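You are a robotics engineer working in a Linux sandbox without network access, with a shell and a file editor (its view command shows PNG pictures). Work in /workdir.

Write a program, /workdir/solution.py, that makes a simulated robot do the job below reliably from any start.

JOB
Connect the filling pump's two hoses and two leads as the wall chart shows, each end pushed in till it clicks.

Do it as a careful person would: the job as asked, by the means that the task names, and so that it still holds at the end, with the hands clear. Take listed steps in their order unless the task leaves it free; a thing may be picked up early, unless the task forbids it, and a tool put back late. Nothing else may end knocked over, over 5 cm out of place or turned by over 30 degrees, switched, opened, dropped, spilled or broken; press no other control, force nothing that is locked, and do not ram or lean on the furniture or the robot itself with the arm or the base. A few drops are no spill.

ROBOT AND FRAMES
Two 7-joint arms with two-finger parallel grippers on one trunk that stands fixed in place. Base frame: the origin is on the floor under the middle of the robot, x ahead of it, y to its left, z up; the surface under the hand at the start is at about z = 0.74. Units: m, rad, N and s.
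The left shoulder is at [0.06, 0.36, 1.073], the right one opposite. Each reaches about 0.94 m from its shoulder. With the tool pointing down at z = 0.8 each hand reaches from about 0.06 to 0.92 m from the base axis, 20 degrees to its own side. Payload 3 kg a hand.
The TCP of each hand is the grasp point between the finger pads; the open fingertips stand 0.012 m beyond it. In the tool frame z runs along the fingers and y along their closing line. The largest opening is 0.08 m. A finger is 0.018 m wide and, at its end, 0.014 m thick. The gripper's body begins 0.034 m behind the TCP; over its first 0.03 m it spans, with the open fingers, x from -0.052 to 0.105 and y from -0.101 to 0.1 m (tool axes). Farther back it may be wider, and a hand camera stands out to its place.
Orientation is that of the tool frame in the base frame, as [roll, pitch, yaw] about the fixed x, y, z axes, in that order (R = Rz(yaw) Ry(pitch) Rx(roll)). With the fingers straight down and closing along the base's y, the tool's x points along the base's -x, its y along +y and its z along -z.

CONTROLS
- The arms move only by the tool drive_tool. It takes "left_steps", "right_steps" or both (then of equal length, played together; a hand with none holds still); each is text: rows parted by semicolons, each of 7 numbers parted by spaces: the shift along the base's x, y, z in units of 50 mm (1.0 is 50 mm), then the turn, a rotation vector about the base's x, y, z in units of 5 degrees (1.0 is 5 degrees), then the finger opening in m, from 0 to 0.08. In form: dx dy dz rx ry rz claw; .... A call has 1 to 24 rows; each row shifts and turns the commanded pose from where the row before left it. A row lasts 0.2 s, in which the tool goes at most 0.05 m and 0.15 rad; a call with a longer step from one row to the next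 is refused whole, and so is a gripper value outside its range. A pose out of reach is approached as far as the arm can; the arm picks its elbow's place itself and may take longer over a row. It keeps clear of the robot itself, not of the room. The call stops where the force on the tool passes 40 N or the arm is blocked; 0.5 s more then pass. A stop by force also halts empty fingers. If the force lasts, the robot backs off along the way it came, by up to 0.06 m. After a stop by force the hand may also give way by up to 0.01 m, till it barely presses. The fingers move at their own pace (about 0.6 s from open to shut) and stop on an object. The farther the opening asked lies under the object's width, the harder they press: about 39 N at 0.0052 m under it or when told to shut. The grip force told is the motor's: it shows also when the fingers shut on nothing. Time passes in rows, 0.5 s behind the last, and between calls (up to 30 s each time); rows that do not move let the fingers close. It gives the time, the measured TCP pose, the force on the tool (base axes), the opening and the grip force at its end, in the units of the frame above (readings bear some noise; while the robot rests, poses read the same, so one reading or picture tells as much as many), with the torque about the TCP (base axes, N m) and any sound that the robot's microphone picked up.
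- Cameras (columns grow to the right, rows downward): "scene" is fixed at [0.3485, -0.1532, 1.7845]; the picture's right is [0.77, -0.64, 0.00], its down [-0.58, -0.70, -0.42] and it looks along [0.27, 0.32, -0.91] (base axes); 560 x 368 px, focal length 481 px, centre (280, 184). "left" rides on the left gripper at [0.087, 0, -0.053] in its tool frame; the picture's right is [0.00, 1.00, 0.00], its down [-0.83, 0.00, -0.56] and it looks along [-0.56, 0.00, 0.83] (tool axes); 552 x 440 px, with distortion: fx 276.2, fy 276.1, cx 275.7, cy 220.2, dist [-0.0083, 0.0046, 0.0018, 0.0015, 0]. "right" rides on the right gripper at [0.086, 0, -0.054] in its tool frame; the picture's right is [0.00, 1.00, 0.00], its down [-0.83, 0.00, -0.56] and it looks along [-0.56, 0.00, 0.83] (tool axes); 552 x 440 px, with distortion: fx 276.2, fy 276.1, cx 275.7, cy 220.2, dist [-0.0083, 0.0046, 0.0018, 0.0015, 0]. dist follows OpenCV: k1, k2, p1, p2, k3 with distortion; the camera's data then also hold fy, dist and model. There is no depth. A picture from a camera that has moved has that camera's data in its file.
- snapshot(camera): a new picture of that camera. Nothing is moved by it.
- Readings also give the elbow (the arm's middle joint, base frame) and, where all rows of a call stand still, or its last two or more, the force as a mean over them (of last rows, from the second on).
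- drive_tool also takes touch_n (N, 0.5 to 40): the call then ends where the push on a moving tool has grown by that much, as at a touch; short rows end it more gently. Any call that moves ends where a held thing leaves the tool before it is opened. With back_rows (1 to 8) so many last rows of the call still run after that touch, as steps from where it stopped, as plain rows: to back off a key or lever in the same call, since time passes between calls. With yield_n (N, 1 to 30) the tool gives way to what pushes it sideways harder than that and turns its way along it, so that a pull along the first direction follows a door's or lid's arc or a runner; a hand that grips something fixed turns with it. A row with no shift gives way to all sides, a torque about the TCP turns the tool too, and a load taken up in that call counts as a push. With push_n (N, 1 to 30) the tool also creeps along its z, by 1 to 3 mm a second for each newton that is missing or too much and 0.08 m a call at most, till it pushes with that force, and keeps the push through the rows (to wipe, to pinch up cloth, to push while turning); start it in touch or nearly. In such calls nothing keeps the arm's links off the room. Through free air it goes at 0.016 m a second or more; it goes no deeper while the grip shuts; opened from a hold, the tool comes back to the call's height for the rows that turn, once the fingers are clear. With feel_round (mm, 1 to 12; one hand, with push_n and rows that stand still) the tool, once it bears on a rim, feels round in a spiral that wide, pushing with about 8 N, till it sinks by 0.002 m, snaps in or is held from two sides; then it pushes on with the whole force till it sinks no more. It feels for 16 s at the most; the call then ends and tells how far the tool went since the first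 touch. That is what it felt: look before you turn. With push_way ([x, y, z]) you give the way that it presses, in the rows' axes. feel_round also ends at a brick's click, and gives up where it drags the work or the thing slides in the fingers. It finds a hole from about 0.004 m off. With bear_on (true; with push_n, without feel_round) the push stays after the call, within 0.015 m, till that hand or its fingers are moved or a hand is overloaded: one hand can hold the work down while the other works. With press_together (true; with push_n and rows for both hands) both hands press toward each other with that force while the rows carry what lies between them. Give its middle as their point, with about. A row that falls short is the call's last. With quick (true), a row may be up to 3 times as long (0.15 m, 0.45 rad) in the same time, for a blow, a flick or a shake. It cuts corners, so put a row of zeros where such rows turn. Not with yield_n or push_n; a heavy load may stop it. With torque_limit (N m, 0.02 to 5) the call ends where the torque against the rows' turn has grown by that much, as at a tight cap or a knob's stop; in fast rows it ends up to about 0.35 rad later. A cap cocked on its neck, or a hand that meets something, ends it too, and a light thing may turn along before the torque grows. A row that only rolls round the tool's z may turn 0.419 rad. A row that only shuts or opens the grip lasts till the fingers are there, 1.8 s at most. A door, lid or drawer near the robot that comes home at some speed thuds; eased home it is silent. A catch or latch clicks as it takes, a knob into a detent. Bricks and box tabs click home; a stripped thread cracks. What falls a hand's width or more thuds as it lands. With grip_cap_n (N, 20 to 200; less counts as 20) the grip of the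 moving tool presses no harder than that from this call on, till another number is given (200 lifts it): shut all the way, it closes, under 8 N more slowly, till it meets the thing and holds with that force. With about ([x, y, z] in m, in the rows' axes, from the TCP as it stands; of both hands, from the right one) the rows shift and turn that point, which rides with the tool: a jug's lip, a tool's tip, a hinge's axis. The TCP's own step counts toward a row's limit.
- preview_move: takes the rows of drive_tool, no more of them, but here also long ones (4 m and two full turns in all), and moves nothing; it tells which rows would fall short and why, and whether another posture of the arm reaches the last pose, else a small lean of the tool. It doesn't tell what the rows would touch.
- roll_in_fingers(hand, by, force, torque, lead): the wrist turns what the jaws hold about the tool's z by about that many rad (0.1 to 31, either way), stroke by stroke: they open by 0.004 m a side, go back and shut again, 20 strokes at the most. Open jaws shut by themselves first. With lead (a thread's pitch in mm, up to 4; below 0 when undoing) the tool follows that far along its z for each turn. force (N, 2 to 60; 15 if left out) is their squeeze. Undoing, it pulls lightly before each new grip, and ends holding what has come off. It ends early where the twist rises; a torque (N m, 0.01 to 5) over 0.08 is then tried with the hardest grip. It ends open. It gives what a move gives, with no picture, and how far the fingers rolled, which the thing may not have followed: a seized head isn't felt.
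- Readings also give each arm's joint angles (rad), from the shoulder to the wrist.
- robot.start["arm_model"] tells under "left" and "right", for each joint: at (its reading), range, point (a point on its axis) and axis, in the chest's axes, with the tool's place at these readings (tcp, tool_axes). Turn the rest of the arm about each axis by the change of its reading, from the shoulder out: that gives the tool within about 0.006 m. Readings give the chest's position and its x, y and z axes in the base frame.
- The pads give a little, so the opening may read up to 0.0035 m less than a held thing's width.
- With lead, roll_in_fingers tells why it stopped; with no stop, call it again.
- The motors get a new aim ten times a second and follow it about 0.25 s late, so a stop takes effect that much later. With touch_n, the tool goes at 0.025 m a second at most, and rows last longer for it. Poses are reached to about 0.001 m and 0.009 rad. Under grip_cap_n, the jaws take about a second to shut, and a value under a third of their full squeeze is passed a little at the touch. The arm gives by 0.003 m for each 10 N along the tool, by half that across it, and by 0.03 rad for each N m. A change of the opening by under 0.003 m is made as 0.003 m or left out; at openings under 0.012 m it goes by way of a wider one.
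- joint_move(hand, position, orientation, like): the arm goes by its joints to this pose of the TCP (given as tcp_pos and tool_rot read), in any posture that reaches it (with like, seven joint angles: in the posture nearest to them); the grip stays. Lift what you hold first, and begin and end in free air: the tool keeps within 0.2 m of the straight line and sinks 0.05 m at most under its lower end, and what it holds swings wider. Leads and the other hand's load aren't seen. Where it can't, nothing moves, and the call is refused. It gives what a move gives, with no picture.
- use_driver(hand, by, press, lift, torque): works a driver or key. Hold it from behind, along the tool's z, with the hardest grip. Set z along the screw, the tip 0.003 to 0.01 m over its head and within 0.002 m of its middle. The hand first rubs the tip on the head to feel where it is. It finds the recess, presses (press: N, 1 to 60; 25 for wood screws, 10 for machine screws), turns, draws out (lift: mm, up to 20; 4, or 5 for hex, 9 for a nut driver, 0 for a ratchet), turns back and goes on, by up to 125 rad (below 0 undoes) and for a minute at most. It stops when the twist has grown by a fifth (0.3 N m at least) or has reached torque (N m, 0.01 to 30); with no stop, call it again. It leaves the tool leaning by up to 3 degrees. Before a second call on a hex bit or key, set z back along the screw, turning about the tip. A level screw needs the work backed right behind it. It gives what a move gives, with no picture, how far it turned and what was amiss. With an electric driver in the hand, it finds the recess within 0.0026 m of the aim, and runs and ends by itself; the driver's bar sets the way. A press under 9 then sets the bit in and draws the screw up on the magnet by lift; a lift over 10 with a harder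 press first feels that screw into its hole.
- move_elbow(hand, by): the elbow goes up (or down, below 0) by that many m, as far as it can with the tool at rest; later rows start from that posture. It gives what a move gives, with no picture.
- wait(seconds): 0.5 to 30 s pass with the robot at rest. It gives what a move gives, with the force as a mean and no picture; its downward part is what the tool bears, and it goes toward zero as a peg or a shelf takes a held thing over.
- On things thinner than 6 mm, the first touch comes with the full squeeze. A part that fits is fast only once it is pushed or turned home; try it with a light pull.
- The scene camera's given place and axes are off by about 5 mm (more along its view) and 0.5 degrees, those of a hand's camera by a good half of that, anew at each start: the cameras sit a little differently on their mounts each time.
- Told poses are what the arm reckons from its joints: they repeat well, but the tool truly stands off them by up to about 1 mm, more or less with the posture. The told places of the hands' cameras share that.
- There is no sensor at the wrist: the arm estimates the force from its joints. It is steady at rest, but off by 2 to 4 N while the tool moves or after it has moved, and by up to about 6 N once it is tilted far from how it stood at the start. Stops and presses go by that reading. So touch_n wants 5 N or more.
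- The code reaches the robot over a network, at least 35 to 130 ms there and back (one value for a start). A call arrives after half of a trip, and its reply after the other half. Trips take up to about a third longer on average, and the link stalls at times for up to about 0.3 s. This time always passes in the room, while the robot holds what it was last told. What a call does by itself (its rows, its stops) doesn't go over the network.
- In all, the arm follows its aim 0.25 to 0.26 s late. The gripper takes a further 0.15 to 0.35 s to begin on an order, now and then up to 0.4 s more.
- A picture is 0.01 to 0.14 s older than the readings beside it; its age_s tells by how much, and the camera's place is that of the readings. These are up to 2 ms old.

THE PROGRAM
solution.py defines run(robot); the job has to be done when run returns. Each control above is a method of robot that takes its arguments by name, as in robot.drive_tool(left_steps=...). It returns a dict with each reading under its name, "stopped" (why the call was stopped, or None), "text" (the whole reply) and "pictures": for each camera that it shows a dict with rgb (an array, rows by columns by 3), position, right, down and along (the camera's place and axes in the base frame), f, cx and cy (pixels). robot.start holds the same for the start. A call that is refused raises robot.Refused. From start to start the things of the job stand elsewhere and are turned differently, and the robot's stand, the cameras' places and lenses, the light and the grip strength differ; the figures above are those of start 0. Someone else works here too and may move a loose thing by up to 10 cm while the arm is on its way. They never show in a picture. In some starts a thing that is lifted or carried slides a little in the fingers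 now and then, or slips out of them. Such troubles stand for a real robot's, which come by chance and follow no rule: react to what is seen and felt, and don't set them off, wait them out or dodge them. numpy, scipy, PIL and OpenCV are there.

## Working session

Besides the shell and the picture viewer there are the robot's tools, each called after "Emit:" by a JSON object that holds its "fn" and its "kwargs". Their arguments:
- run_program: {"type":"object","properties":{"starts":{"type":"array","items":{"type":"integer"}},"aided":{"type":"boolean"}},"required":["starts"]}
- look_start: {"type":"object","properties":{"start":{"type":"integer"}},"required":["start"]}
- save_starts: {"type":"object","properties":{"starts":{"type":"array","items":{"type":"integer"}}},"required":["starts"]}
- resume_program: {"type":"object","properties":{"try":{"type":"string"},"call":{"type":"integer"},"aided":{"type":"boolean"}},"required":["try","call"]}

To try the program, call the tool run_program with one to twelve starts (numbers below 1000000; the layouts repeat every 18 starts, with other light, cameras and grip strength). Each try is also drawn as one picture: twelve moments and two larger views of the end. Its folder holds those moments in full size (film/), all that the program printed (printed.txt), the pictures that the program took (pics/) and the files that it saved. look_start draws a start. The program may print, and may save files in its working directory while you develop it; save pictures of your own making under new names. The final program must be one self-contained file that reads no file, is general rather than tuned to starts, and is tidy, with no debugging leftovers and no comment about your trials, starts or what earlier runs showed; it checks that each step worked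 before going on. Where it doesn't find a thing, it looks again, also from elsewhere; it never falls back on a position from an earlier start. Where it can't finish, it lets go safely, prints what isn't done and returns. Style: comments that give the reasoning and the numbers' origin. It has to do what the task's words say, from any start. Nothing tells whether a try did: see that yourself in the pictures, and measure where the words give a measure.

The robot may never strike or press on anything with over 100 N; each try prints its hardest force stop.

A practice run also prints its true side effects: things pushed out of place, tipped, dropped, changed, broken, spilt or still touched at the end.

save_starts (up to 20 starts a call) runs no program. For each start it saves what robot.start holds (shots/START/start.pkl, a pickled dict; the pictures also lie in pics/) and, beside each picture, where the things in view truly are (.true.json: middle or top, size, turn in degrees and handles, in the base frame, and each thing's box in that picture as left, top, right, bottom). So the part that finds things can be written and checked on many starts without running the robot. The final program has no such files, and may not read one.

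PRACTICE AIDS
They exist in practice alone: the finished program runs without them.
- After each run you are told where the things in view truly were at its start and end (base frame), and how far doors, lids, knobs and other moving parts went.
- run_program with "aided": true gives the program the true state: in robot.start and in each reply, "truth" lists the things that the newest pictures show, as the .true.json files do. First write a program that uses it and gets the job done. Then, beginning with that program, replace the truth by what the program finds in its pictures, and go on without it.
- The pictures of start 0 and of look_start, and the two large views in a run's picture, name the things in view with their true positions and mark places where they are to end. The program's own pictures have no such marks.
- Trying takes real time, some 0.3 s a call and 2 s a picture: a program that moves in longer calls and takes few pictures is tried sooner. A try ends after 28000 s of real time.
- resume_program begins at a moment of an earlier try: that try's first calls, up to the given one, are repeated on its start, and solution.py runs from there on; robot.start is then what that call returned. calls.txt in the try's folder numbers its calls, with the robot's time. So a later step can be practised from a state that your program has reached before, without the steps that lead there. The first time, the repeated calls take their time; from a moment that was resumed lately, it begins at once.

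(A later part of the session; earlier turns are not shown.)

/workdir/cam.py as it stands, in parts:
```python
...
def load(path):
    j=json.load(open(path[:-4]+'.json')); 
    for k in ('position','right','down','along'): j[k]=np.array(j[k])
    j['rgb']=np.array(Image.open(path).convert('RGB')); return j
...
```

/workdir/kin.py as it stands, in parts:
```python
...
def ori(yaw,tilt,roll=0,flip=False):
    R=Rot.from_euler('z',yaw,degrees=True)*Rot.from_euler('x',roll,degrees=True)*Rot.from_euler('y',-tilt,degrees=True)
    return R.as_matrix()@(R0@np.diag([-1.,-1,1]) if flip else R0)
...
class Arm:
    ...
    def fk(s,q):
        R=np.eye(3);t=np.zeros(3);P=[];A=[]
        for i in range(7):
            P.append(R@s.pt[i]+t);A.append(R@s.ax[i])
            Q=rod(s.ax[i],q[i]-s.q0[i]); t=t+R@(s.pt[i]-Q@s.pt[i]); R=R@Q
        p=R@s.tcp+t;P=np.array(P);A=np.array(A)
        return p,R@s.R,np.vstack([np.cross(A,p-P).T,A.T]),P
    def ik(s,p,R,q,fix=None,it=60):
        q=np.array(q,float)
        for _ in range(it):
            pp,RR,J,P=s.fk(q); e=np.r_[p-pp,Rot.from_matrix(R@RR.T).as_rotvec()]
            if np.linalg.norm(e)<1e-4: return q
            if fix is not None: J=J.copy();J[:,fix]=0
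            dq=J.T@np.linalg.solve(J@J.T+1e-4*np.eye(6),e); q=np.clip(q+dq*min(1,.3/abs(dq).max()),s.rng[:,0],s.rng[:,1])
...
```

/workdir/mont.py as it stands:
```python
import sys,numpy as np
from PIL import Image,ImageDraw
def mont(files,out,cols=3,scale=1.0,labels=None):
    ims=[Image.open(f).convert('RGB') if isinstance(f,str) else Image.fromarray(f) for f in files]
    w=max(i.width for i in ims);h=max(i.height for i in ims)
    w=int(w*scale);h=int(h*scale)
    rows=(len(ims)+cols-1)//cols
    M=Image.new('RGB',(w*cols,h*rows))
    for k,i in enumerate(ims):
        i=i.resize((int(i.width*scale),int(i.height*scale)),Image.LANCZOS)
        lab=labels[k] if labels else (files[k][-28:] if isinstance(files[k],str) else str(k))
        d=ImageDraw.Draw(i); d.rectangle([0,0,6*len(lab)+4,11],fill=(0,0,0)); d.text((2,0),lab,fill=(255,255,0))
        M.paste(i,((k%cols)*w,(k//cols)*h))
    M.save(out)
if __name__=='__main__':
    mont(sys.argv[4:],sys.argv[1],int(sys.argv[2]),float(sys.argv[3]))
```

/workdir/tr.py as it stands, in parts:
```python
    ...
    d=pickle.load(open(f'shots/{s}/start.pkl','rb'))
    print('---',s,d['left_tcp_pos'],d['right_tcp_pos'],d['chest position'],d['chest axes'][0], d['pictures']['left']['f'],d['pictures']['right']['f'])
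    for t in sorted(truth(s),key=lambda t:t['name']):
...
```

```bash
cd /workdir; R=runs/005_start17; grep -E '^(=|step|\[|margin)' $R/printed.txt | sed -e "s/'stops so far[^']*'//; s/; the commanded pose is now the measured one//g; s/ q \[[^]]*\]//; s/, 'stopped in.*//; s/stopped in row//" | cut -c1-220 | head -120
```

```text
===== black 1 power unit
margin 0.18694710115837004 [ 0.5423  0.6547 -0.5088  2.2659 -0.6004 -0.2796  0.9154]
step left t 15.9 p [0.5601 0.4506 0.7562]  F [-0.5, 0.6, -0.4] gap 0.0122 27.8  
step left t 31.9 p [0.683  0.2903 0.7995]  F [-4.6, -1.4, 0.8] gap 0.0122 28.1  ['the left tool went since the first touch: [0.0454, 0.0037, 0.0024]']
[0.77, 0.298, 0.785] [0.699 0.292 0.79 ]
step left t 33.6 p [0.6868 0.2905 0.7996]  F [-8.9, -0.4, 1.7] gap 0.0122 28.1  
step left t 35.1 p [0.6923 0.2927 0.7994]  F [-10.4, 2.3, 0.3] gap 0.0122 28.1  ['heard: snap']
step left t 36.7 p [0.6933 0.2927 0.7998]  F [-21.0, 3.1, 2.4] gap 0.0122 27.9  
step left t 38.2 p [0.6943 0.2954 0.7994]  F [-33.3, 6.2, 6.3] gap 0.0122 28.1  
[0.776, 0.3, 0.785] -88.0 [([0.71, 0.297, 0.79], 91)]
step left t 40.5 p [0.6941 0.2956 0.7994]  F [-1.9, -0.1, 0.2] gap 0.0301 0.2  
step left t 41.7 p [0.6944 0.2903 0.8389]  F [-0.4, 1.2, -1.6] gap 0.0301 0.2  
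===== black -1 filling pump
margin 0.5865567483209077 [ 0.94    0.8609 -0.5595  1.9034  1.4139  0.1098 -0.7429]
step left t 53.1 p [0.6689 0.0819 0.8539]  F [-1.4, 0.8, -1.1] gap 0.0 21.9  []
step left t 77.8 p [0.7001 0.1902 0.8012]  F [-9.0, 2.0, 0.4] gap 0.0 0.0  ['the left tool went since the first touch: [0.0003, -0.0021, 0.0036]', ]
[0.777, 0.105, 0.817] [0.669 0.054 0.747]
step left t 79.5 p [0.7017 0.1901 0.801 ]  F [-21.4, 5.1, -1.7] gap 0.0 0.1  []
step left t 80.8 p [0.7064 0.1892 0.8067]  F [-2.5, -1.7, 7.1] gap 0.0 0.0  4 (left hand): the force on the tool passed its limit at 40 N (the readings are from after the stop) [
[0.777, 0.105, 0.817] -90.0 [([0.71, 0.297, 0.79], 91), ([0.669, 0.054, 0.747], 90)]
step left t 82.8 p [0.7064 0.1892 0.8069]  F [-2.6, -0.2, 0.9] gap 0.03 0.0  []
step left t 84.0 p [0.6948 0.1898 0.8433]  F [-0.4, -0.3, -0.5] gap 0.03 0.1  []
===== yellow -1 yellow switch box
margin 0.3298183852089682 [ 1.1584  0.8359 -0.556   1.992   1.1954  0.0351 -0.3815]
step right t 97.9 p [ 0.5945 -0.1024  0.8   ]  F [-3.9, 2.0, 1.2] gap 0.0 21.8  []
step right t 117.1 p [ 0.6974 -0.0817  0.7972]  F [-4.3, -0.5, -0.1] gap 0.0 22.0  []
[0.766, -0.078, 0.787] [0.587 0.262 0.746]
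step right t 118.7 p [ 0.703  -0.0813  0.7974]  F [-1.8, 0.1, -0.3] gap 0.0 22.1  []
step right t 120.2 p [ 0.7073 -0.0805  0.7973]  F [-5.1, 0.3, -0.2] gap 0.0 22.3  []
step right t 121.8 p [ 0.7082 -0.0785  0.7975]  F [-17.3, 3.0, 2.4] gap 0.0 22.2  []
step right t 123.4 p [ 0.7083 -0.0774  0.7972]  F [-31.1, 0.4, 5.3] gap 0.0 22.2  []
[0.777, -0.076, 0.787] -90.0 [([0.587, 0.262, 0.746], 90)]
step right t 125.5 p [ 0.7075 -0.077   0.7962]  F [-4.9, 1.9, 0.9] gap 0.03 0.0  []
step right t 126.6 p [ 0.709  -0.0811  0.8367]  F [-0.8, 0.7, -1.2] gap 0.03 0.1  []
===== yellow 1 filling pump
margin 0.40510709203128026 [ 1.1834  1.0265 -0.6773  1.72    0.8547  0.22    0.0808]
step left t 140.5 p [0.5911 0.2437 0.7584]  F [0.2, 1.9, 6.6] gap 0.0122 28.0  []
step left t 163.8 p [0.6889 0.0139 0.7969]  F [-1.1, -0.2, -0.1] gap 0.0122 28.2  2 (left hand): it sank and bears again, or is held from two sides ['the left tool went since the first touch: [0.0071, -0.004, -0.0004]', 
[0.777, 0.105, 0.817] [0.703 0.015 0.775]
step left t 165.4 p [0.6919 0.013  0.7979]  F [-6.6, 0.0, 1.1] gap 0.0122 27.7  []
step left t 167.0 p [0.6977 0.0134 0.7971]  F [-5.6, -0.2, 1.1] gap 0.0122 27.3  []
step left t 168.5 p [0.7    0.0129 0.7969]  F [-14.5, 1.4, 2.4] gap 0.0122 28.3  []
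step left t 170.1 p [0.7014 0.0126 0.7966]  F [-25.9, 3.9, 1.6] gap 0.0122 28.2  []
[0.777, 0.105, 0.817] -90.0 [([0.709, 0.013, 0.768], 35), ([0.602, -0.209, 0.746], 90)]
step left t 172.7 p [0.7015 0.0126 0.7967]  F [-0.3, 0.3, -0.2] gap 0.0301 0.1  []
step left t 173.8 p [0.6992 0.0135 0.8372]  F [-1.2, -0.7, -0.6] gap 0.0301 0.0  []
===== red -1 nozzle stand
margin 0.24527552827036492 [ 0.34    0.6656 -0.0738  2.1648  0.28   -0.2089 -0.0826]
step right t 188.5 p [ 0.5248 -0.205   0.7567]  F [-0.9, 2.3, -0.2] gap 0.0159 28.3  []
step right t 202.6 p [ 0.6817 -0.2281  0.7954]  F [-2.5, 1.2, -0.6] gap 0.0158 27.8  2 (right hand): it sank and bears again, or is held from two sides ['the right tool went since the first touch: [0.0054, 0.0028, 0.0003
[0.773, -0.22, 0.853] [ 0.701 -0.226  0.789]
step right t 204.2 p [ 0.6848 -0.2266  0.7954]  F [-8.8, 1.8, 0.7] gap 0.0158 27.3  []
step right t 205.8 p [ 0.6875 -0.2251  0.7954]  F [-15.9, 1.9, 1.2] gap 0.0158 28.6  []
step right t 207.3 p [ 0.6891 -0.223   0.7955]  F [-23.5, 4.9, 3.5] gap 0.0158 27.7  []
step right t 208.9 p [ 0.6896 -0.2229  0.7951]  F [-38.0, 3.3, 6.0] gap 0.0158 28.1  []
[0.777, -0.219, 0.853] -90.0 [([0.526, 0.218, 0.748], 90), ([0.708, -0.221, 0.789], 94)]
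step right t 211.4 p [ 0.6895 -0.2228  0.7952]  F [-0.1, -0.4, -1.1] gap 0.0298 0.1  []
step right t 212.5 p [ 0.692  -0.2279  0.8345]  F [-0.8, 1.2, 0.0] gap 0.0298 0.0  []
===== red 1 filling pump
margin 0.5194421483761056 [ 1.0335  0.9148 -0.5452  1.8379  0.8187  0.0951 -0.0366]
step left t 226.0 p [0.5234 0.2004 0.7561]  F [-1.4, 0.4, 0.5] gap 0.0158 27.8  []
step left t 238.6 p [0.6913 0.0745 0.7987]  F [-1.7, 0.5, -1.8] gap 0.0159 28.4  2 (left hand): it sank and bears again, or is held from two sides ['the left tool went since the first touch: [0.0103, -0.0025, 0.0031]', 
[0.777, 0.105, 0.817] [0.709 0.075 0.791]
step left t 240.2 p [0.6921 0.0745 0.7988]  F [-16.0, 2.4, 0.8] gap 0.0158 27.6  []
step left t 241.8 p [0.6967 0.0746 0.7985]  F [-15.2, 2.5, 1.5] gap 0.0158 28.3  ['heard: snap', ]
step left t 243.3 p [0.6971 0.0746 0.798 ]  F [-29.8, 6.1, 4.1] gap 0.0158 28.1  []
[0.777, 0.105, 0.817] -90.0 [([0.715, 0.075, 0.79], 90), ([0.708, -0.22, 0.789], 93)]
step left t 245.8 p [0.697  0.0748 0.798 ]  F [-1.7, 1.0, 0.8] gap 0.0298 0.0  []
step left t 247.1 p [0.6969 0.0745 0.8383]  F [-1.0, 0.4, -0.7] gap 0.0298 0.1  []
===== blue 1 white supply can
margin 0.18488853059613353 [-0.0592  0.6234 -0.0911  2.2629 -0.1925 -0.272   0.2027]
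step left t 260.7 p [0.4968 0.3852 0.7562]  F [-0.1, 1.5, 0.4] gap 0.0159 27.9  []
step left t 274.8 p [0.6589 0.4276 0.7977]  F [-3.1, 0.3, -0.8] gap 0.0158 28.2  2 (left hand): it sank and bears again, or is held from two sides ['the left tool went since the first touch: [0.0118, 0.0012, 0.0037]', 
[0.743, 0.438, 0.838] [0.676 0.43  0.79 ]
step left t 276.4 p [0.6608 0.4279 0.798 ]  F [-12.9, -1.2, 1.3] gap 0.0158 27.9  []
step left t 277.9 p [0.6689 0.4288 0.7977]  F [-4.7, -1.1, 0.6] gap 0.0158 28.0  []
step left t 279.5 p [0.6733 0.4293 0.7978]  F [-5.9, -1.4, 1.1] gap 0.0158 28.0  []
step left t 281.0 p [0.6786 0.43   0.7976]  F [-6.5, -2.0, 0.2] gap 0.0158 28.1  []
step left t 282.6 p [0.6837 0.4302 0.7978]  F [-6.8, -0.8, -0.1] gap 0.0158 28.2  []
step left t 284.1 p [0.6872 0.4307 0.7986]  F [-11.7, -0.9, 2.0] gap 0.0158 27.9  []
step left t 285.7 p [0.6891 0.4327 0.7984]  F [-21.3, 0.7, 3.7] gap 0.0158 27.9  []
step left t 287.2 p [0.6911 0.4358 0.7977]  F [-28.1, 4.6, 6.7] gap 0.0158 28.0  []
[0.773, 0.444, 0.838] -86.0 [([0.707, 0.438, 0.789], 92), ([0.449, -0.009, 0.748], 90)]
step left t 289.7 p [0.6908 0.4359 0.7978]  F [-2.0, -0.4, -0.6] gap 0.0298 0.0  []
step left t 290.8 p [0.6899 0.4308 0.8374]  F [-0.4, 0.3, -1.5] gap 0.0298 0.2  []
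===== blue -1 filling pump
margin 0.47215310425269086 [ 1.0121  0.9006 -0.5673  1.8697  1.1828  0.1032 -0.4334]
step left t 303.3 p [0.6882 0.4365 0.7592]  F [-2.9, -0.1, 9.9] gap 0.0 21.8  []
step left t 313.1 p [0.6871 0.1358 0.7949]  F [-6.1, 0.2, 0.1] gap 0.0 21.4  2 (left hand): it sank and bears again, or is held from two sides ['the left tool went since the first touch: [0.0088, 0.002, -0.0013]', 
[0.777, 0.057, 0.817] [0.641 0.232 0.792]
step left t 314.7 p [0.6906 0.1353 0.7945]  F [-10.6, -2.3, -0.4] gap 0.0 22.2  []
step left t 316.3 p [0.6942 0.1348 0.7944]  F [-16.4, -2.8, 0.2] gap 0.0 22.2  []
step left t 317.8 p [0.6991 0.135  0.7947]  F [-17.7, -3.6, -1.0] gap 0.0 21.8  []
step left t 319.4 p [0.7018 0.1343 0.7945]  F [-24.3, -0.1, -0.3] gap 0.0 22.0  []
step left t 320.9 p [0.7032 0.1344 0.7944]  F [-37.1, 0.8, 1.2] gap 0.0 22.6  []
[0.777, 0.057, 0.817] -90.0 [([0.641, 0.232, 0.792], 85)]
step left t 322.6 p [0.7043 0.1338 0.7956]  F [-32.2, 3.2, -0.5] gap 0.0298 0.0  []
step left t 323.7 p [0.703  0.1351 0.8337]  F [-3.6, 0.1, -3.1] gap 0.0301 0.3  []
```

View /workdir/runs/005_start17/film.png

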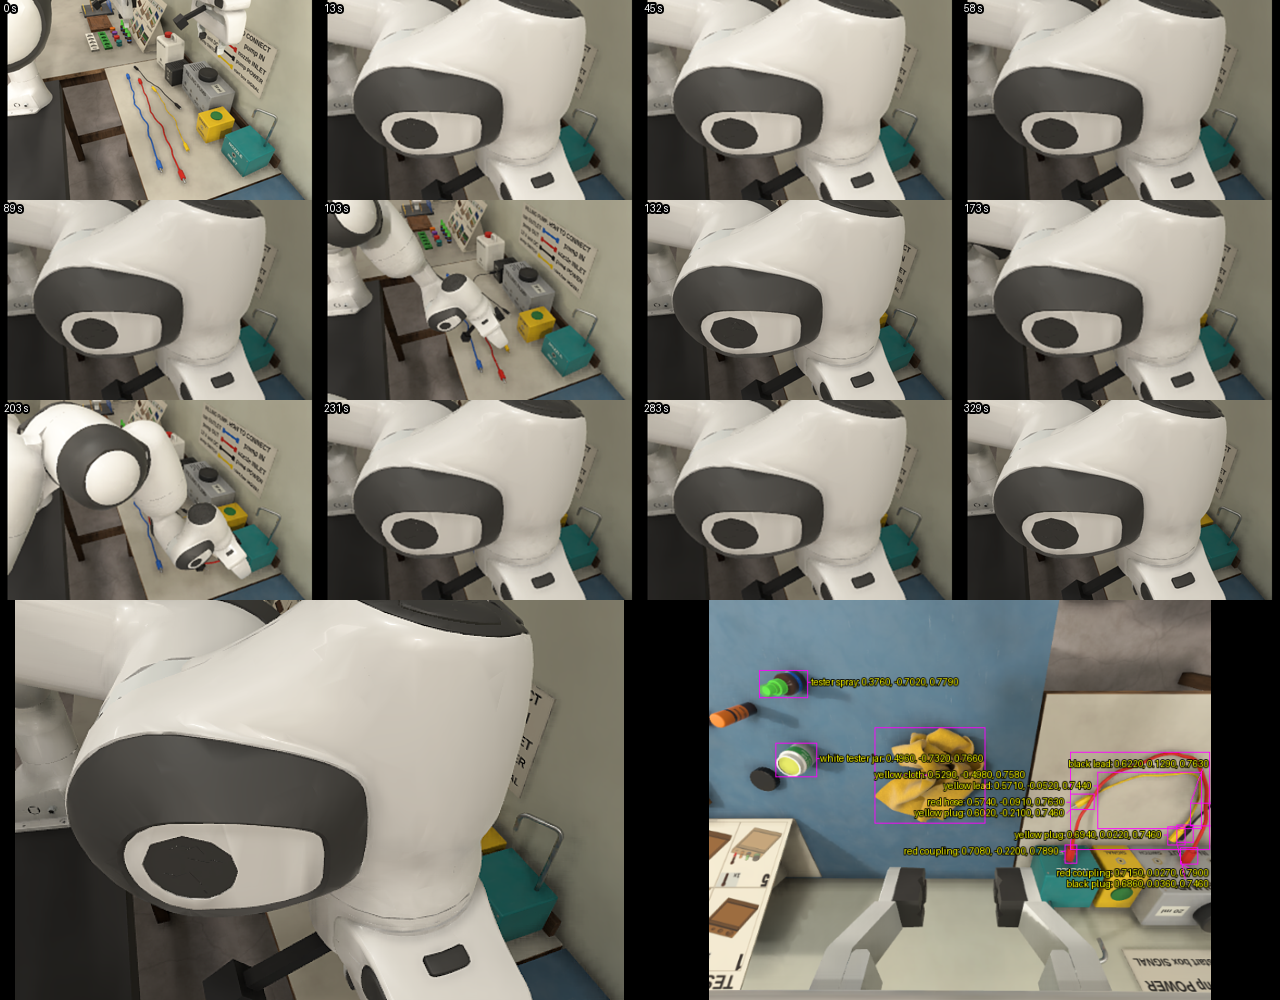

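```bash
cd /workdir; R=runs/005_start17; ls $R/pics/*.png | sed 's/.*\///' | tr '\n' ' '; grep -n snapshot $R/calls.txt | head -20 | tr '\n' ' '
```

```text
000_left.png 000_right.png 000_scene.png 002_right.png 004_left.png 008_scene.png 009_left.png 010_right.png 019_left.png 021_left.png 024_left.png 030_left.png 033_left.png 037_scene.png 038_left.png 039_right.png 048_left.png 050_left.png 053_left.png 056_left.png 060_left.png 064_scene.png 065_left.png 066_right.png 075_right.png 077_right.png 080_right.png 086_right.png 089_right.png 093_scene.png 094_left.png 095_right.png 103_left.png 105_left.png 108_left.png 113_left.png 117_left.png 120_scene.png 121_left.png 122_right.png 130_right.png 132_right.png 135_right.png 140_right.png 143_right.png 147_scene.png 148_left.png 149_right.png 157_left.png 159_left.png 161_left.png 166_left.png 169_left.png 172_scene.png 173_left.png 174_right.png 181_left.png 184_left.png 186_left.png 196_left.png 199_left.png 202_scene.png 203_left.png 204_right.png 211_left.png 213_left.png 216_left.png 222_left.png 225_left.png 2:2 1.6 s snapshot 4:4 2.6 s snapshot 7:7 6.6 s snapshot 8:8 6.7 s snapshot 9:9 6.7 s snapshot 16:16 21.6 s snapshot 18:18 23.0 s snapshot 20:20 32.0 s snapshot 25:25 38.3 s snapshot 28:28 41.7 s snapshot 31:31 45.4 s snapshot 32:32 45.5 s snapshot 33:33 45.5 s snapshot 40:40 57.6 s snapshot 42:42 59.1 s snapshot 44:44 77.9 s snapshot 47:47 80.8 s snapshot 50:50 84.0 s snapshot 53:53 89.5 s snapshot 54:54 89.6 s snapshot 
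```

```bash
cd /workdir; python3 -c "
from PIL import Image; import numpy as np
from mont import mont
P='runs/005_start17/pics/'
n=['021_left','030_left','103_left','105_left','108_left','157_left','159_left','184_left']
mont([np.array(Image.open(P+f+'.png').crop((176,200,376,400))) for f in n],'v/a.png',4,2.0,n)
"
```

```text
(no output)
```

View /workdir/v/a.png

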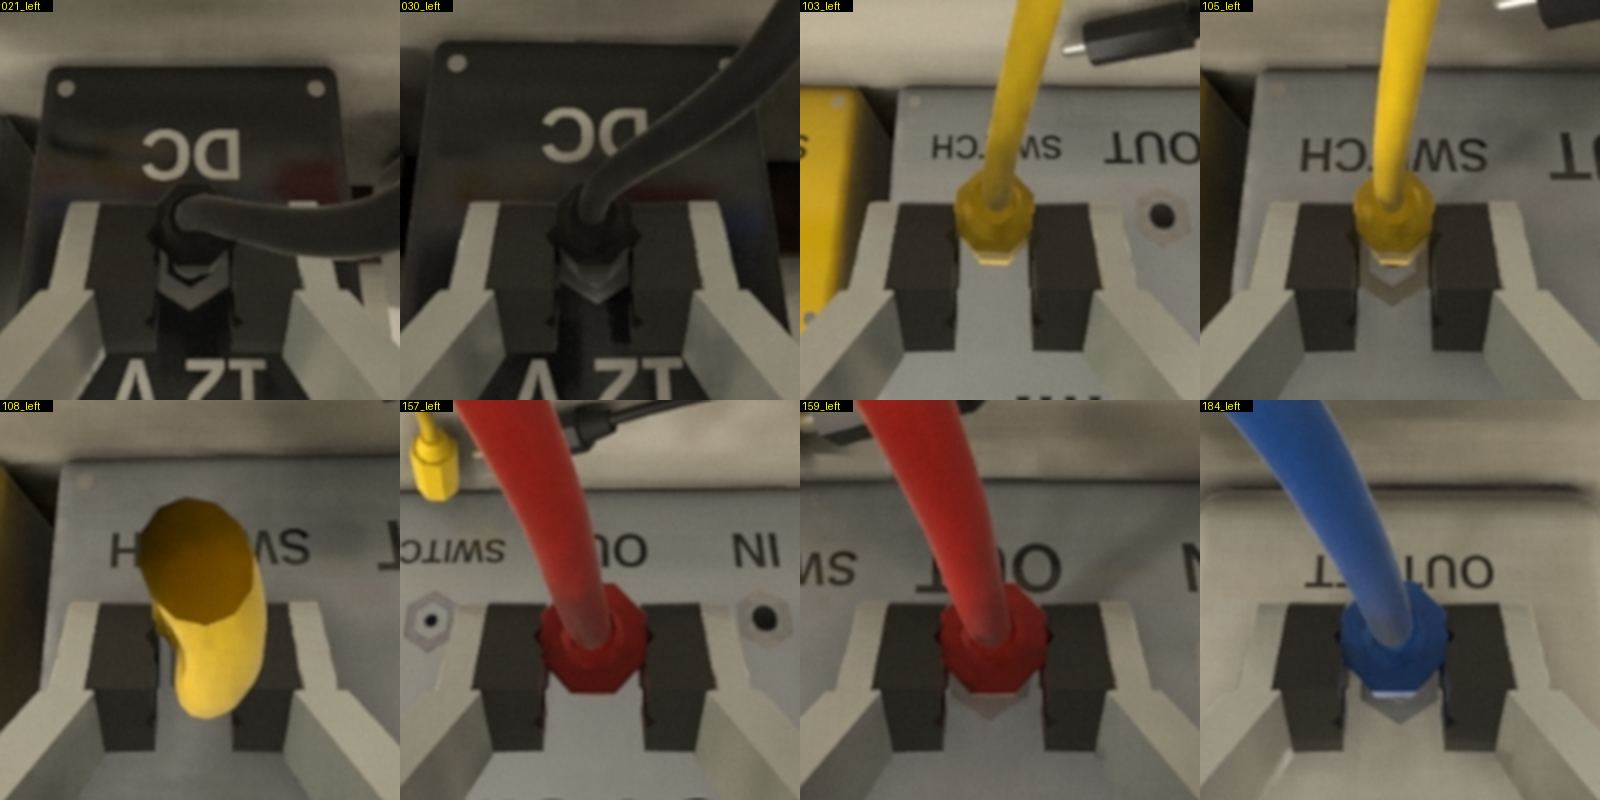

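```bash
cd /workdir; cat > dev.py <<'E'
import numpy as np, time, json, os, pickle
from scipy.spatial.transform import Rotation as Rot
from kin import *
np.set_printoptions(precision=4,suppress=True,linewidth=170)
Z=np.array([0,0,1.]);X=np.array([1.,0,0]);Y=np.array([0,1.,0])
def postures(a,p,R):
    out=[]
    for q3 in (-1.3,-1.1,-.9,-.6,-.3,0,.3,.6,.9):
        for q5,q7 in ((0,0),(1.3,-1.5),(-1.3,1.5),(0,1.8),(0,-2.5)):
            q=a.ik(np.array(p),R,[-q3*.7+.3,.6,q3,2.1,q5,.7,q7],fix=2,it=30)
            if q is not None and not any(abs(q-o).max()<.05 for o in out): out.append(q)
    return out
def margin(a,q): return np.minimum(q-a.rng[:,0],a.rng[:,1]-q).min()
def follow(a,q,poses):
    m=margin(a,q)
    p0,Ra,_,_=a.fk(q)
    for p1,R1 in poses:
        w=Rot.from_matrix(R1@Ra.T).as_rotvec(); n=int(max(np.linalg.norm(w)/.1,np.linalg.norm(p1-p0)/.03))+1
        for i in range(1,n+1):
            q2=a.ik(p0+(p1-p0)*i/n,Rot.from_rotvec(w*i/n).as_matrix()@Ra,q,it=15)
            if q2 is None or abs(q2-q).max()>.5: return -1,q
            q=q2; m=min(m,margin(a,q))
        p0,Ra=p1,R1
    return m,q
def yawof(a): return np.degrees(np.arctan2(a[1],a[0]))
GEO={'red':(.046,.016,.017),'blue':(.046,.016,.017),'black':(.04,.012,.013),'yellow':(.044,.015,.013)}
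class B:
    def __init__(s,robot):
        s.r=robot; s.st=dict(robot.start); s.g={h:min(.08,robot.start[h+'_finger_gap']) for h in ('left','right')}
        st0=pickle.load(open('/workdir/shots/17/start.pkl','rb'))
        s.arm={h:Arm(st0,h) for h in ('left','right')}; s.T={}; s.upd(robot.start); s.cmd={h:s.pose(h) for h in s.arm}; s.v=True
    def upd(s,r):
        s.st.update(r)
        if 'truth' in r:
            for n in {t['name'] for t in r['truth']}: s.T[n]=[t for t in r['truth'] if t['name']==n]
        return r
    def pose(s,h): return np.array(s.st[h+'_tcp_pos']),Rot.from_euler('xyz',s.st[h+'_tool_rot']).as_matrix()
    def rep(s,h,tag):
        q,Rq=s.pose(h); p,R=s.cmd[h]
        extra=[l for l in s.st['text'].split('\n') if not l.startswith(('left_','right_','time','chest','left joints','right joints','stops so'))]
        if s.v or extra: print(tag,h[0],s.st['time'],q,'e',np.round((q-p)*1e3,1),np.round(Rot.from_matrix(Rq@R.T).as_rotvec(degrees=True),1),'F',s.st[h+'_ft_force'],'gap',s.st[h+'_finger_gap'],extra or '')
    def go(s,h,p,R=None,g=None,v=.045,w=.14,hold=0,**kw):
        p0,Ra=s.cmd[h]; R=Ra if R is None else R; d=np.array(p)-p0; wv=Rot.from_matrix(R@Ra.T).as_rotvec()
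        if g is not None: s.g[h]=g
        n=int(max(1,np.ceil(np.linalg.norm(d)/v),np.ceil(np.linalg.norm(wv)/w)))
        row=' '.join('%.5f'%x for x in [*(d/n/.05),*(np.degrees(wv)/n/5),s.g[h]])
        rows=[row]*n+['0 0 0 0 0 0 %.4f'%s.g[h]]*hold
        s.cmd[h]=(np.array(p,float),R)
        for i in range(0,len(rows),24):
            s.upd(s.r.drive_tool(**{h+'_steps':';'.join(rows[i:i+24])},**kw))
            if s.st['stopped']: break
        s.rep(h,'go')
        if s.st['stopped']: s.cmd[h]=s.pose(h)
    def step(s,h,d,**kw): s.go(h,s.cmd[h][0]+d,**kw)
    def jmq(s,h,p,R,q):
        s.upd(s.r.joint_move(hand=h,position=list(map(float,p)),orientation=list(map(float,Rot.from_matrix(R).as_euler('xyz'))),like=list(map(float,q)))); s.cmd[h]=(np.array(p,float),R); s.rep(h,'jm')
    def jm(s,h,p,R,then=()):
        A=s.arm[h]; q0=np.array(s.st[h+'_joint angles'])
        c=[(follow(A,q,then),q) for q in postures(A,np.array(p),R)]
        (m,qe),q=max(c,key=lambda c:min(c[0][0],.3)-.02*abs(c[1][2])-.01*abs(c[1]-q0).max())
        s.jmq(h,p,R,q)
    def snap(s,c):
        r=s.r.snapshot(camera=c); 
        if 'truth' in r: s.upd({'truth':r['truth']})
        return r['pictures'][c]
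    def plugs(s,col): return s.T[col+(' coupling' if col in('red','blue') else ' plug')]
    def plug(s,col,near):
        c=col+(' hose' if col in('red','blue') else ' lead')
        P=min((np.array(t['centre']) for t in s.plugs(col)),key=lambda p:np.linalg.norm(p[:2]-near[:2]))
        E=min((np.array(e) for e in s.T[c][0]['corners']),key=lambda e:np.linalg.norm(e-P))
        a=P-E; a[2]=0; return P,a/np.linalg.norm(a)
    def sock(s,name,off=0):
        t=s.T[name][0]; a=np.radians(t['yaw']+90); n=np.array([np.cos(a),np.sin(a),0]); l=np.array([-n[1],n[0],0])
        p=np.array(t['centre'])-.055*n+off*l; p[2]=.790; return p,n
    def park(s,h):
        sg=1 if h=='left' else -1
        p,R=s.cmd[h]
        if p[2]<.95: s.go(h,[min(p[0],.6),p[1],.96],R)
        s.jm(h,[.35,.5*sg,1.05],ori(0,0))
E
cat > solution.py <<'E'
import sys; sys.path.insert(0,'/workdir')
from dev import *
def run(robot):
    b=B(robot); b.v=False
    b.park('right')
    for y in (.45,.25,.05): b.jm('left',[.6,y,.93],ori(0,25)); b.snap('left')
    b.park('left')
    for y in (.1,-.05,-.22): b.jm('right',[.6,y,.93],ori(0,25)); b.snap('right')
    b.park('right')
    for dev,h in (('white supply can','left'),('power unit','left'),('nozzle stand','right'),('yellow switch box','right')):
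        S,n=b.sock(dev); print(dev,b.T[dev][0]['centre'],b.T[dev][0]['yaw'])
        R=ori(0,42); p=S-.045*X+.018*Z
        b.jm(h,p+.1*Z-.02*X,R,[(p,R),(p+.1*X,R)]); b.go(h,p,g=.03); b.snap(h); b.v=True
        b.step(h,.11*X,v=.005,touch_n=14); b.v=False
        b.step(h,-.03*X);b.snap(h); print('  ->',b.T[dev][0]['centre'],b.T[dev][0]['yaw'])
        b.step(h,-.05*X+.1*Z)
        if dev=='power unit': b.park(h)
    b.park('right')
    b.v=True
    b.go('left',[1.0,.6,1.3])
    b.step('left',-.05*X)
    b.step('left',-.3*X)
E
```

```text
(no output)
```

Emit:
{"fn": "run_program", "kwargs": {"starts": [16], "aided": true}}

```text
start 16: the program ran to its end; ended at 94 s after 52 calls; force stops 0; side effects: none; picture: runs/006_start16/film.png
truly, at the start (base frame, m): blue hose middle [0.461, 0.083, 0.744]; blue coupling middle [0.475, 0.366, 0.748], turned -165.0 degrees; blue coupling middle [0.448, -0.199, 0.748], turned -123.0 degrees; red hose middle [0.505, 0.011, 0.744]; red coupling middle [0.518, 0.293, 0.748], turned -153.0 degrees; red coupling middle [0.492, -0.272, 0.748], turned -19.0 degrees; black lead middle [0.621, 0.285, 0.743]; black plug middle [0.677, 0.466, 0.746], turned 27.0 degrees; black plug middle [0.565, 0.104, 0.746], turned 25.0 degrees; yellow lead middle [0.589, -0.07, 0.743]; yellow plug middle [0.624, 0.119, 0.746], turned 23.0 degrees; yellow plug middle [0.553, -0.259, 0.746], turned 59.0 degrees; light switch rocker middle [0.834, 0.2, 1.243], turned to 7.0 degrees (shut -7.0, open 7.0); white supply can middle [0.768, 0.437, 0.838], turned -92.0 degrees; nozzle stand middle [0.706, -0.219, 0.853], turned -88.0 degrees; power unit middle [0.749, 0.312, 0.785], turned -92.0 degrees
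truly, at the end (base frame, m): blue hose middle [0.461, 0.083, 0.744]; blue coupling middle [0.475, 0.366, 0.748], turned -165.0 degrees; blue coupling middle [0.448, -0.199, 0.748], turned -123.0 degrees; red hose middle [0.505, 0.011, 0.744]; red coupling middle [0.518, 0.293, 0.748], turned -153.0 degrees; red coupling middle [0.492, -0.272, 0.748], turned -19.0 degrees; black lead middle [0.621, 0.285, 0.743]; black plug middle [0.677, 0.466, 0.746], turned 27.0 degrees; black plug middle [0.565, 0.104, 0.746], turned 25.0 degrees; yellow lead middle [0.589, -0.07, 0.743]; yellow plug middle [0.624, 0.119, 0.746], turned 23.0 degrees; yellow plug middle [0.553, -0.259, 0.746], turned 59.0 degrees; yellow cloth middle [0.529, -0.498, 0.758], its own corners [[0.487, -0.56, 0.743], [0.463, -0.434, 0.764], [0.56, -0.522, 0.782], [0.589, -0.623, 0.742]], 27% lying open; tester spray middle [0.376, -0.702, 0.779], turned -90.0 degrees; white tester jar middle [0.496, -0.732, 0.766], turned -90.0 degrees
truly, parts that move: light switch rocker turns from -7 (shut) to 7 (open) degrees: 7 at the start, 7 to 7 on the way, 7 at the end
white supply can [0.768, 0.437, 0.838] -92.0
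go l 34.0 [0.7071 0.4384 0.807 ] e [-70.9  -0.5  -1. ] [0.1 0.  0.1] F [-2.1, -1.3, -2.8] gap 0.03 ["stopped in row 10 (left hand): the force on the tool changed by as much as was asked; the commanded pose now lies on the row's line, as far along as the tool got"]
  -> [0.777, 0.437, 0.838] -90.0
power unit [0.749, 0.312, 0.785] -92.0
go l 48.2 [0.7071 0.3146 0.8079] e [-51.9   0.7  -0.1] [ 0.2 -0.2 -0.1] F [-1.5, -1.9, -4.1] gap 0.03 ["stopped in row 14 (left hand): the force on the tool changed by as much as was asked; the commanded pose now lies on the row's line, as far along as the tool got"]
  -> [0.777, 0.312, 0.785] -90.0
nozzle stand [0.706, -0.219, 0.853] -88.0
go r 69.6 [ 0.7072 -0.2215  0.8079] e [-8.8 -0.6 -0.1] [-0.1 -0.1 -0.1] F [-7.2, -0.2, 0.5] gap 0.0296 ["stopped in row 22 (right hand): the force on the tool changed by as much as was asked; the commanded pose now lies on the row's line, as far along as the tool got"]
  -> [0.777, -0.219, 0.853] -90.0
yellow switch box [0.76, -0.078, 0.787] -92.0
go r 78.5 [ 0.7071 -0.0752  0.8076] e [-62.9   0.9  -0.4] [ 0.1  0.3 -0. ] F [-6.5, -0.3, 1.9] gap 0.0296 ["stopped in row 12 (right hand): the force on the tool changed by as much as was asked; the commanded pose now lies on the row's line, as far along as the tool got"]
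  -> [0.777, -0.077, 0.787] -90.0
go l 91.2 [0.7545 0.561  1.2049] e [-245.5  -39.   -95.1] [ 0.  -0.2 -0.1] F [-2.2, -1.2, -1.3] gap 0.03 ['left hand out of reach, approached as far as the arm can: row 11 (row 11: the arm is stretched; short by 0.046 m and 0.0 rad)']
go l 92.5 [0.7041 0.5618 1.2049] e [-245.9  -38.2  -95.1] [-0.1 -0.3 -0.1] F [-0.4, -0.7, -1.7] gap 0.03 
go l 94.5 [0.4035 0.5614 1.2044] e [-246.5  -38.6  -95.6] [-0.2 -0.6 -0.2] F [-0.7, -0.6, -2.4] gap 0.03
```

```bash
cd /workdir; tail -6 runs/006_start16/calls.txt; cat > solution.py <<'E'
import sys; sys.path.insert(0,'/workdir')
from dev import *
def test(b,col,P,a,S,h):
    print('=====',col)
    L,pin,d=GEO[col]; b.v=False
    R=ori(yawof(a),30); G=P+a*(L/2-pin-.025); G[2]=.7555
    R2=ori(0,30); H=S-X*.025+Z*(G[2]-.74-d/2)
    b.jm(h,G+.1*Z,R,[(G,R),(G+.07*Z,R),(H-.08*X+.02*Z,R2),(H,R2)])
    b.go(h,G+.03*Z,R,g=.03); b.v=True; b.go(h,G-.005*Z,R,v=.004,touch_n=5); b.step(h,.001*Z); b.step(h,0*Z,g=0,hold=3); Hz=b.pose(h)[0][2]-.74-d/2; H[2]=S[2]+Hz; b.v=False
    b.go(h,G+.07*Z,R,v=.02)
    b.go(h,H-X*.08+.02*Z,R2,v=.02,w=.1)
    for dy,dz in [(0,0),(1,0),(-1,0),(0,1),(0,-1),(2,0),(-2,0),(0,2),(0,-2),(3,0),(-3,0),(0,3),(0,-3)]:
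        o=np.array([0,dy,dz])*1e-3
        b.go(h,H+o-X*(pin+.005),R2,v=.01); b.snap(h); t=min(b.plugs(col),key=lambda t:np.linalg.norm(t['centre']-S)); e0=(b.pose(h)[0]-H)*1e3
        b.v=False; sys.stdout=open(os.devnull,'w'); b.go(h,H+o-X*(pin-.006),R2,v=.002,touch_n=5); sys.stdout=sys.__stdout__ if False else OUT
        print((dy,dz),'pre',np.round(e0,1),np.round((t['centre']-S)*1e3),t['tilt'],'post',np.round((b.pose(h)[0]-H+pin*X)*1e3,1),b.st[h+'_ft_force'],'STOP' if b.st['stopped'] else '')
        b.step(h,-.012*X,v=.004)
    b.go(h,H-X*(pin+.005),R2,v=.01); b.v=True
    b.go(h,H+.004*X,R2,v=.002,touch_n=26); b.snap(h); print(b.plugs(col))
    for i in range(3): b.step(h,-.01*X,v=.003,hold=2); b.snap(h); print([t['centre'] for t in b.plugs(col)],[(k,b.T[k][0]['centre']) for k in ('yellow switch box','nozzle stand','power unit') if k in b.T])
    b.step(h,0*X,g=.025,hold=3); b.v=False
    b.step(h,.04*Z-.02*X); b.park(h)
def run(robot):
    global OUT; OUT=sys.stdout
    b=B(robot)
    def unit(a): a=np.array(a+[0.]); return a/np.linalg.norm(a)
    b.snap('scene'); b.jm('right',[.5,-.15,1.0],ori(0,0)); b.snap('right')
    P,a=b.plug('yellow',np.array([.553,-.259])); P2,a2=b.plug('red',np.array([.492,-.272]))
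    test(b,'yellow',P,a,np.array([.722,-.077,.79]),'right')
    b.snap('right');P2,a2=b.plug('red',np.array([.492,-.272]))
    test(b,'red',P2,a2,np.array([.722,-.219,.79]),'right')
    b.jm('left',[.5,.15,1.0],ori(0,0)); b.snap('left')
    P,a=b.plug('black',np.array([.565,.104]))
    test(b,'black',P,a,np.array([.722,.312,.79]),'left')
E
```

```text
47 80.7 s drive_tool
48 81.7 s drive_tool
49 85.7 s joint_move
50 91.2 s drive_tool
51 92.5 s drive_tool
52 94.5 s drive_tool
```

Emit:
{"fn": "resume_program", "kwargs": {"try": "runs/006_start16", "call": 49, "aided": true}}

```text
start 16: the program ran to its end; ended at 351 s after 222 calls; force stops 0; side effects: none; picture: runs/007_start16/film.png
truly, at the start (base frame, m): blue hose middle [0.461, 0.083, 0.744]; blue coupling middle [0.475, 0.366, 0.748], turned -165.0 degrees; blue coupling middle [0.448, -0.199, 0.748], turned -123.0 degrees; red hose middle [0.505, 0.011, 0.744]; red coupling middle [0.518, 0.293, 0.748], turned -153.0 degrees; red coupling middle [0.492, -0.272, 0.748], turned -19.0 degrees; black lead middle [0.621, 0.285, 0.743]; black plug middle [0.677, 0.466, 0.746], turned 27.0 degrees; black plug middle [0.565, 0.104, 0.746], turned 25.0 degrees; yellow lead middle [0.589, -0.07, 0.743]; yellow plug middle [0.624, 0.119, 0.746], turned 23.0 degrees; yellow plug middle [0.553, -0.259, 0.746], turned 59.0 degrees; light switch rocker middle [0.834, 0.2, 1.243], turned to 7.0 degrees (shut -7.0, open 7.0); white supply can middle [0.768, 0.437, 0.838], turned -92.0 degrees; nozzle stand middle [0.706, -0.219, 0.853], turned -88.0 degrees; power unit middle [0.749, 0.312, 0.785], turned -92.0 degrees
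truly, at the end (base frame, m): blue hose middle [0.461, 0.083, 0.744]; blue coupling middle [0.475, 0.366, 0.748], turned -165.0 degrees; blue coupling middle [0.448, -0.199, 0.748], turned -123.0 degrees; red hose middle [0.53, -0.044, 0.755]; red coupling middle [0.505, 0.225, 0.748], turned 179.0 degrees; red coupling middle [0.69, -0.219, 0.79], turned 92.0 degrees; black lead middle [0.6, 0.4, 0.76]; black plug middle [0.694, 0.504, 0.746], turned 105.0 degrees; black plug middle [0.69, 0.312, 0.79], turned 164.0 degrees; yellow lead middle [0.574, 0.01, 0.757]; yellow plug middle [0.618, 0.161, 0.746], turned 143.0 degrees; yellow plug middle [0.689, -0.077, 0.79], turned 125.0 degrees; yellow cloth middle [0.529, -0.498, 0.758], its own corners [[0.487, -0.56, 0.743], [0.463, -0.434, 0.764], [0.56, -0.522, 0.782], [0.589, -0.623, 0.742]], 27% lying open; tester spray middle [0.376, -0.702, 0.779], turned -90.0 degrees; white tester jar middle [0.496, -0.732, 0.766], turned -90.0 degrees
truly, parts that move: light switch rocker turns from -7 (shut) to 7 (open) degrees: 7 at the start, 7 to 7 on the way, 7 at the end
OP
(1, 0) pre [-16.9   0.1  -0.8] [-23.   1.   0.] 92 post [0.3 0.8 0.1] [-2.9, -3.6, -2.8] STOP
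(-1, 0) pre [-16.7  -0.7  -0. ] [-23.  -1.   0.] 90 post [ 0.  -0.2  0.4] [-2.3, -2.1, -1.3] STOP
(0, 1) pre [-17.1  -0.7   0.8] [-23.   0.   1.] 90 post [-0.4 -0.7  0.7] [-5.0, -0.7, -2.3] STOP
(0, -1) pre [-16.4  -0.7  -0.9] [-23.   0.  -1.] 89 post [ 0.9 -0.1 -0.4] [-2.9, 0.5, -3.1] STOP
(2, 0) pre [-17.    1.8  -0.2] [-24.   2.   0.] 91 post [ 1.7  1.2 -0.4] [0.2, -2.2, -2.2] STOP
(-2, 0) pre [-17.6  -0.8  -0. ] [-24.  -1.   0.] 91 post [-0.8 -0.5  0.1] [-4.4, 1.3, -1.4] STOP
(0, 2) pre [-16.4   0.    1.4] [-23.   0.   2.] 90 post [ 0.5 -0.3  1.3] [-4.8, -2.5, 0.9] STOP
(0, -2) pre [-16.8  -0.4  -1.5] [-24.   0.  -2.] 87 post [-0.6 -0.2 -0.5] [-4.7, -1.2, 1.5] STOP
(3, 0) pre [-16.4   2.9  -0.8] [-23.   3.   0.] 91 post [-0.6  2.  -1.1] [-2.5, -2.4, -3.2] STOP
(-3, 0) pre [-16.6  -1.7   0.3] [-24.  -2.   1.] 92 post [-1.  -2.  -0.5] [0.9, -2.2, -3.5] STOP
(0, 3) pre [-17.   -0.8   3.9] [-24.  -1.   5.] 92 post [-0.4 -0.5  3.3] [-2.5, -2.4, -3.0] STOP
(0, -3) pre [-17.2   0.   -3.1] [-24.   0.  -2.] 93 post [ 1.4  0.6 -2.3] [-3.4, -1.8, -1.9] STOP
go l 337.9 [0.6943 0.3122 0.8017] e [-6.7  0.2 -0.7] [-0.   0.8  0.3] F [-20.0, -0.6, -0.3] gap 0.0116 ['heard: snap']
[{'name': 'black plug', 'centre': [0.696, 0.499, 0.747], 'size': [0.013, 0.013, 0.04], 'yaw': 105.0, 'tilt': 90, 'foot_top_z': [0.74, 0.753]}, {'name': 'black plug', 'centre': [0.712, 0.312, 0.79], 'size': [0.013, 0.013, 0.04], 'yaw': 48.0, 'tilt': 91, 'foot_top_z': [0.783, 0.797]}]
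go l 339.8 [0.6915 0.3118 0.802 ] e [ 0.5 -0.2 -0.4] [-0.2  0.2  0.1] F [1.5, -1.3, -3.8] gap 0.0116 
[[0.695, 0.499, 0.747], [0.709, 0.312, 0.79]] [('yellow switch box', [0.752, -0.077, 0.787]), ('nozzle stand', [0.753, -0.219, 0.853]), ('power unit', [0.775, 0.312, 0.785])]
go l 341.6 [0.6828 0.3116 0.8027] e [ 1.8 -0.4  0.3] [-0.2 -0.   0.1] F [4.1, -2.5, -3.1] gap 0.0116 
[[0.695, 0.501, 0.747], [0.701, 0.312, 0.79]] [('yellow switch box', [0.752, -0.077, 0.787]), ('nozzle stand', [0.753, -0.219, 0.853]), ('power unit', [0.766, 0.312, 0.785])]
go l 343.5 [0.6721 0.3116 0.8031] e [ 1.1 -0.4  0.7] [-0.2 -0.   0.1] F [3.1, -1.5, -1.3] gap 0.0116 
[[0.695, 0.502, 0.747], [0.69, 0.312, 0.79]] [('yellow switch box', [0.752, -0.077, 0.787]), ('nozzle stand', [0.753, -0.219, 0.853]), ('power unit', [0.756, 0.312, 0.785])]
go l 345.2 [0.6711 0.3119 0.8018] e [ 0.1 -0.1 -0.6] [-0.2 -0.   0.1] F [-1.7, -2.1, -2.0] gap 0.0246
```

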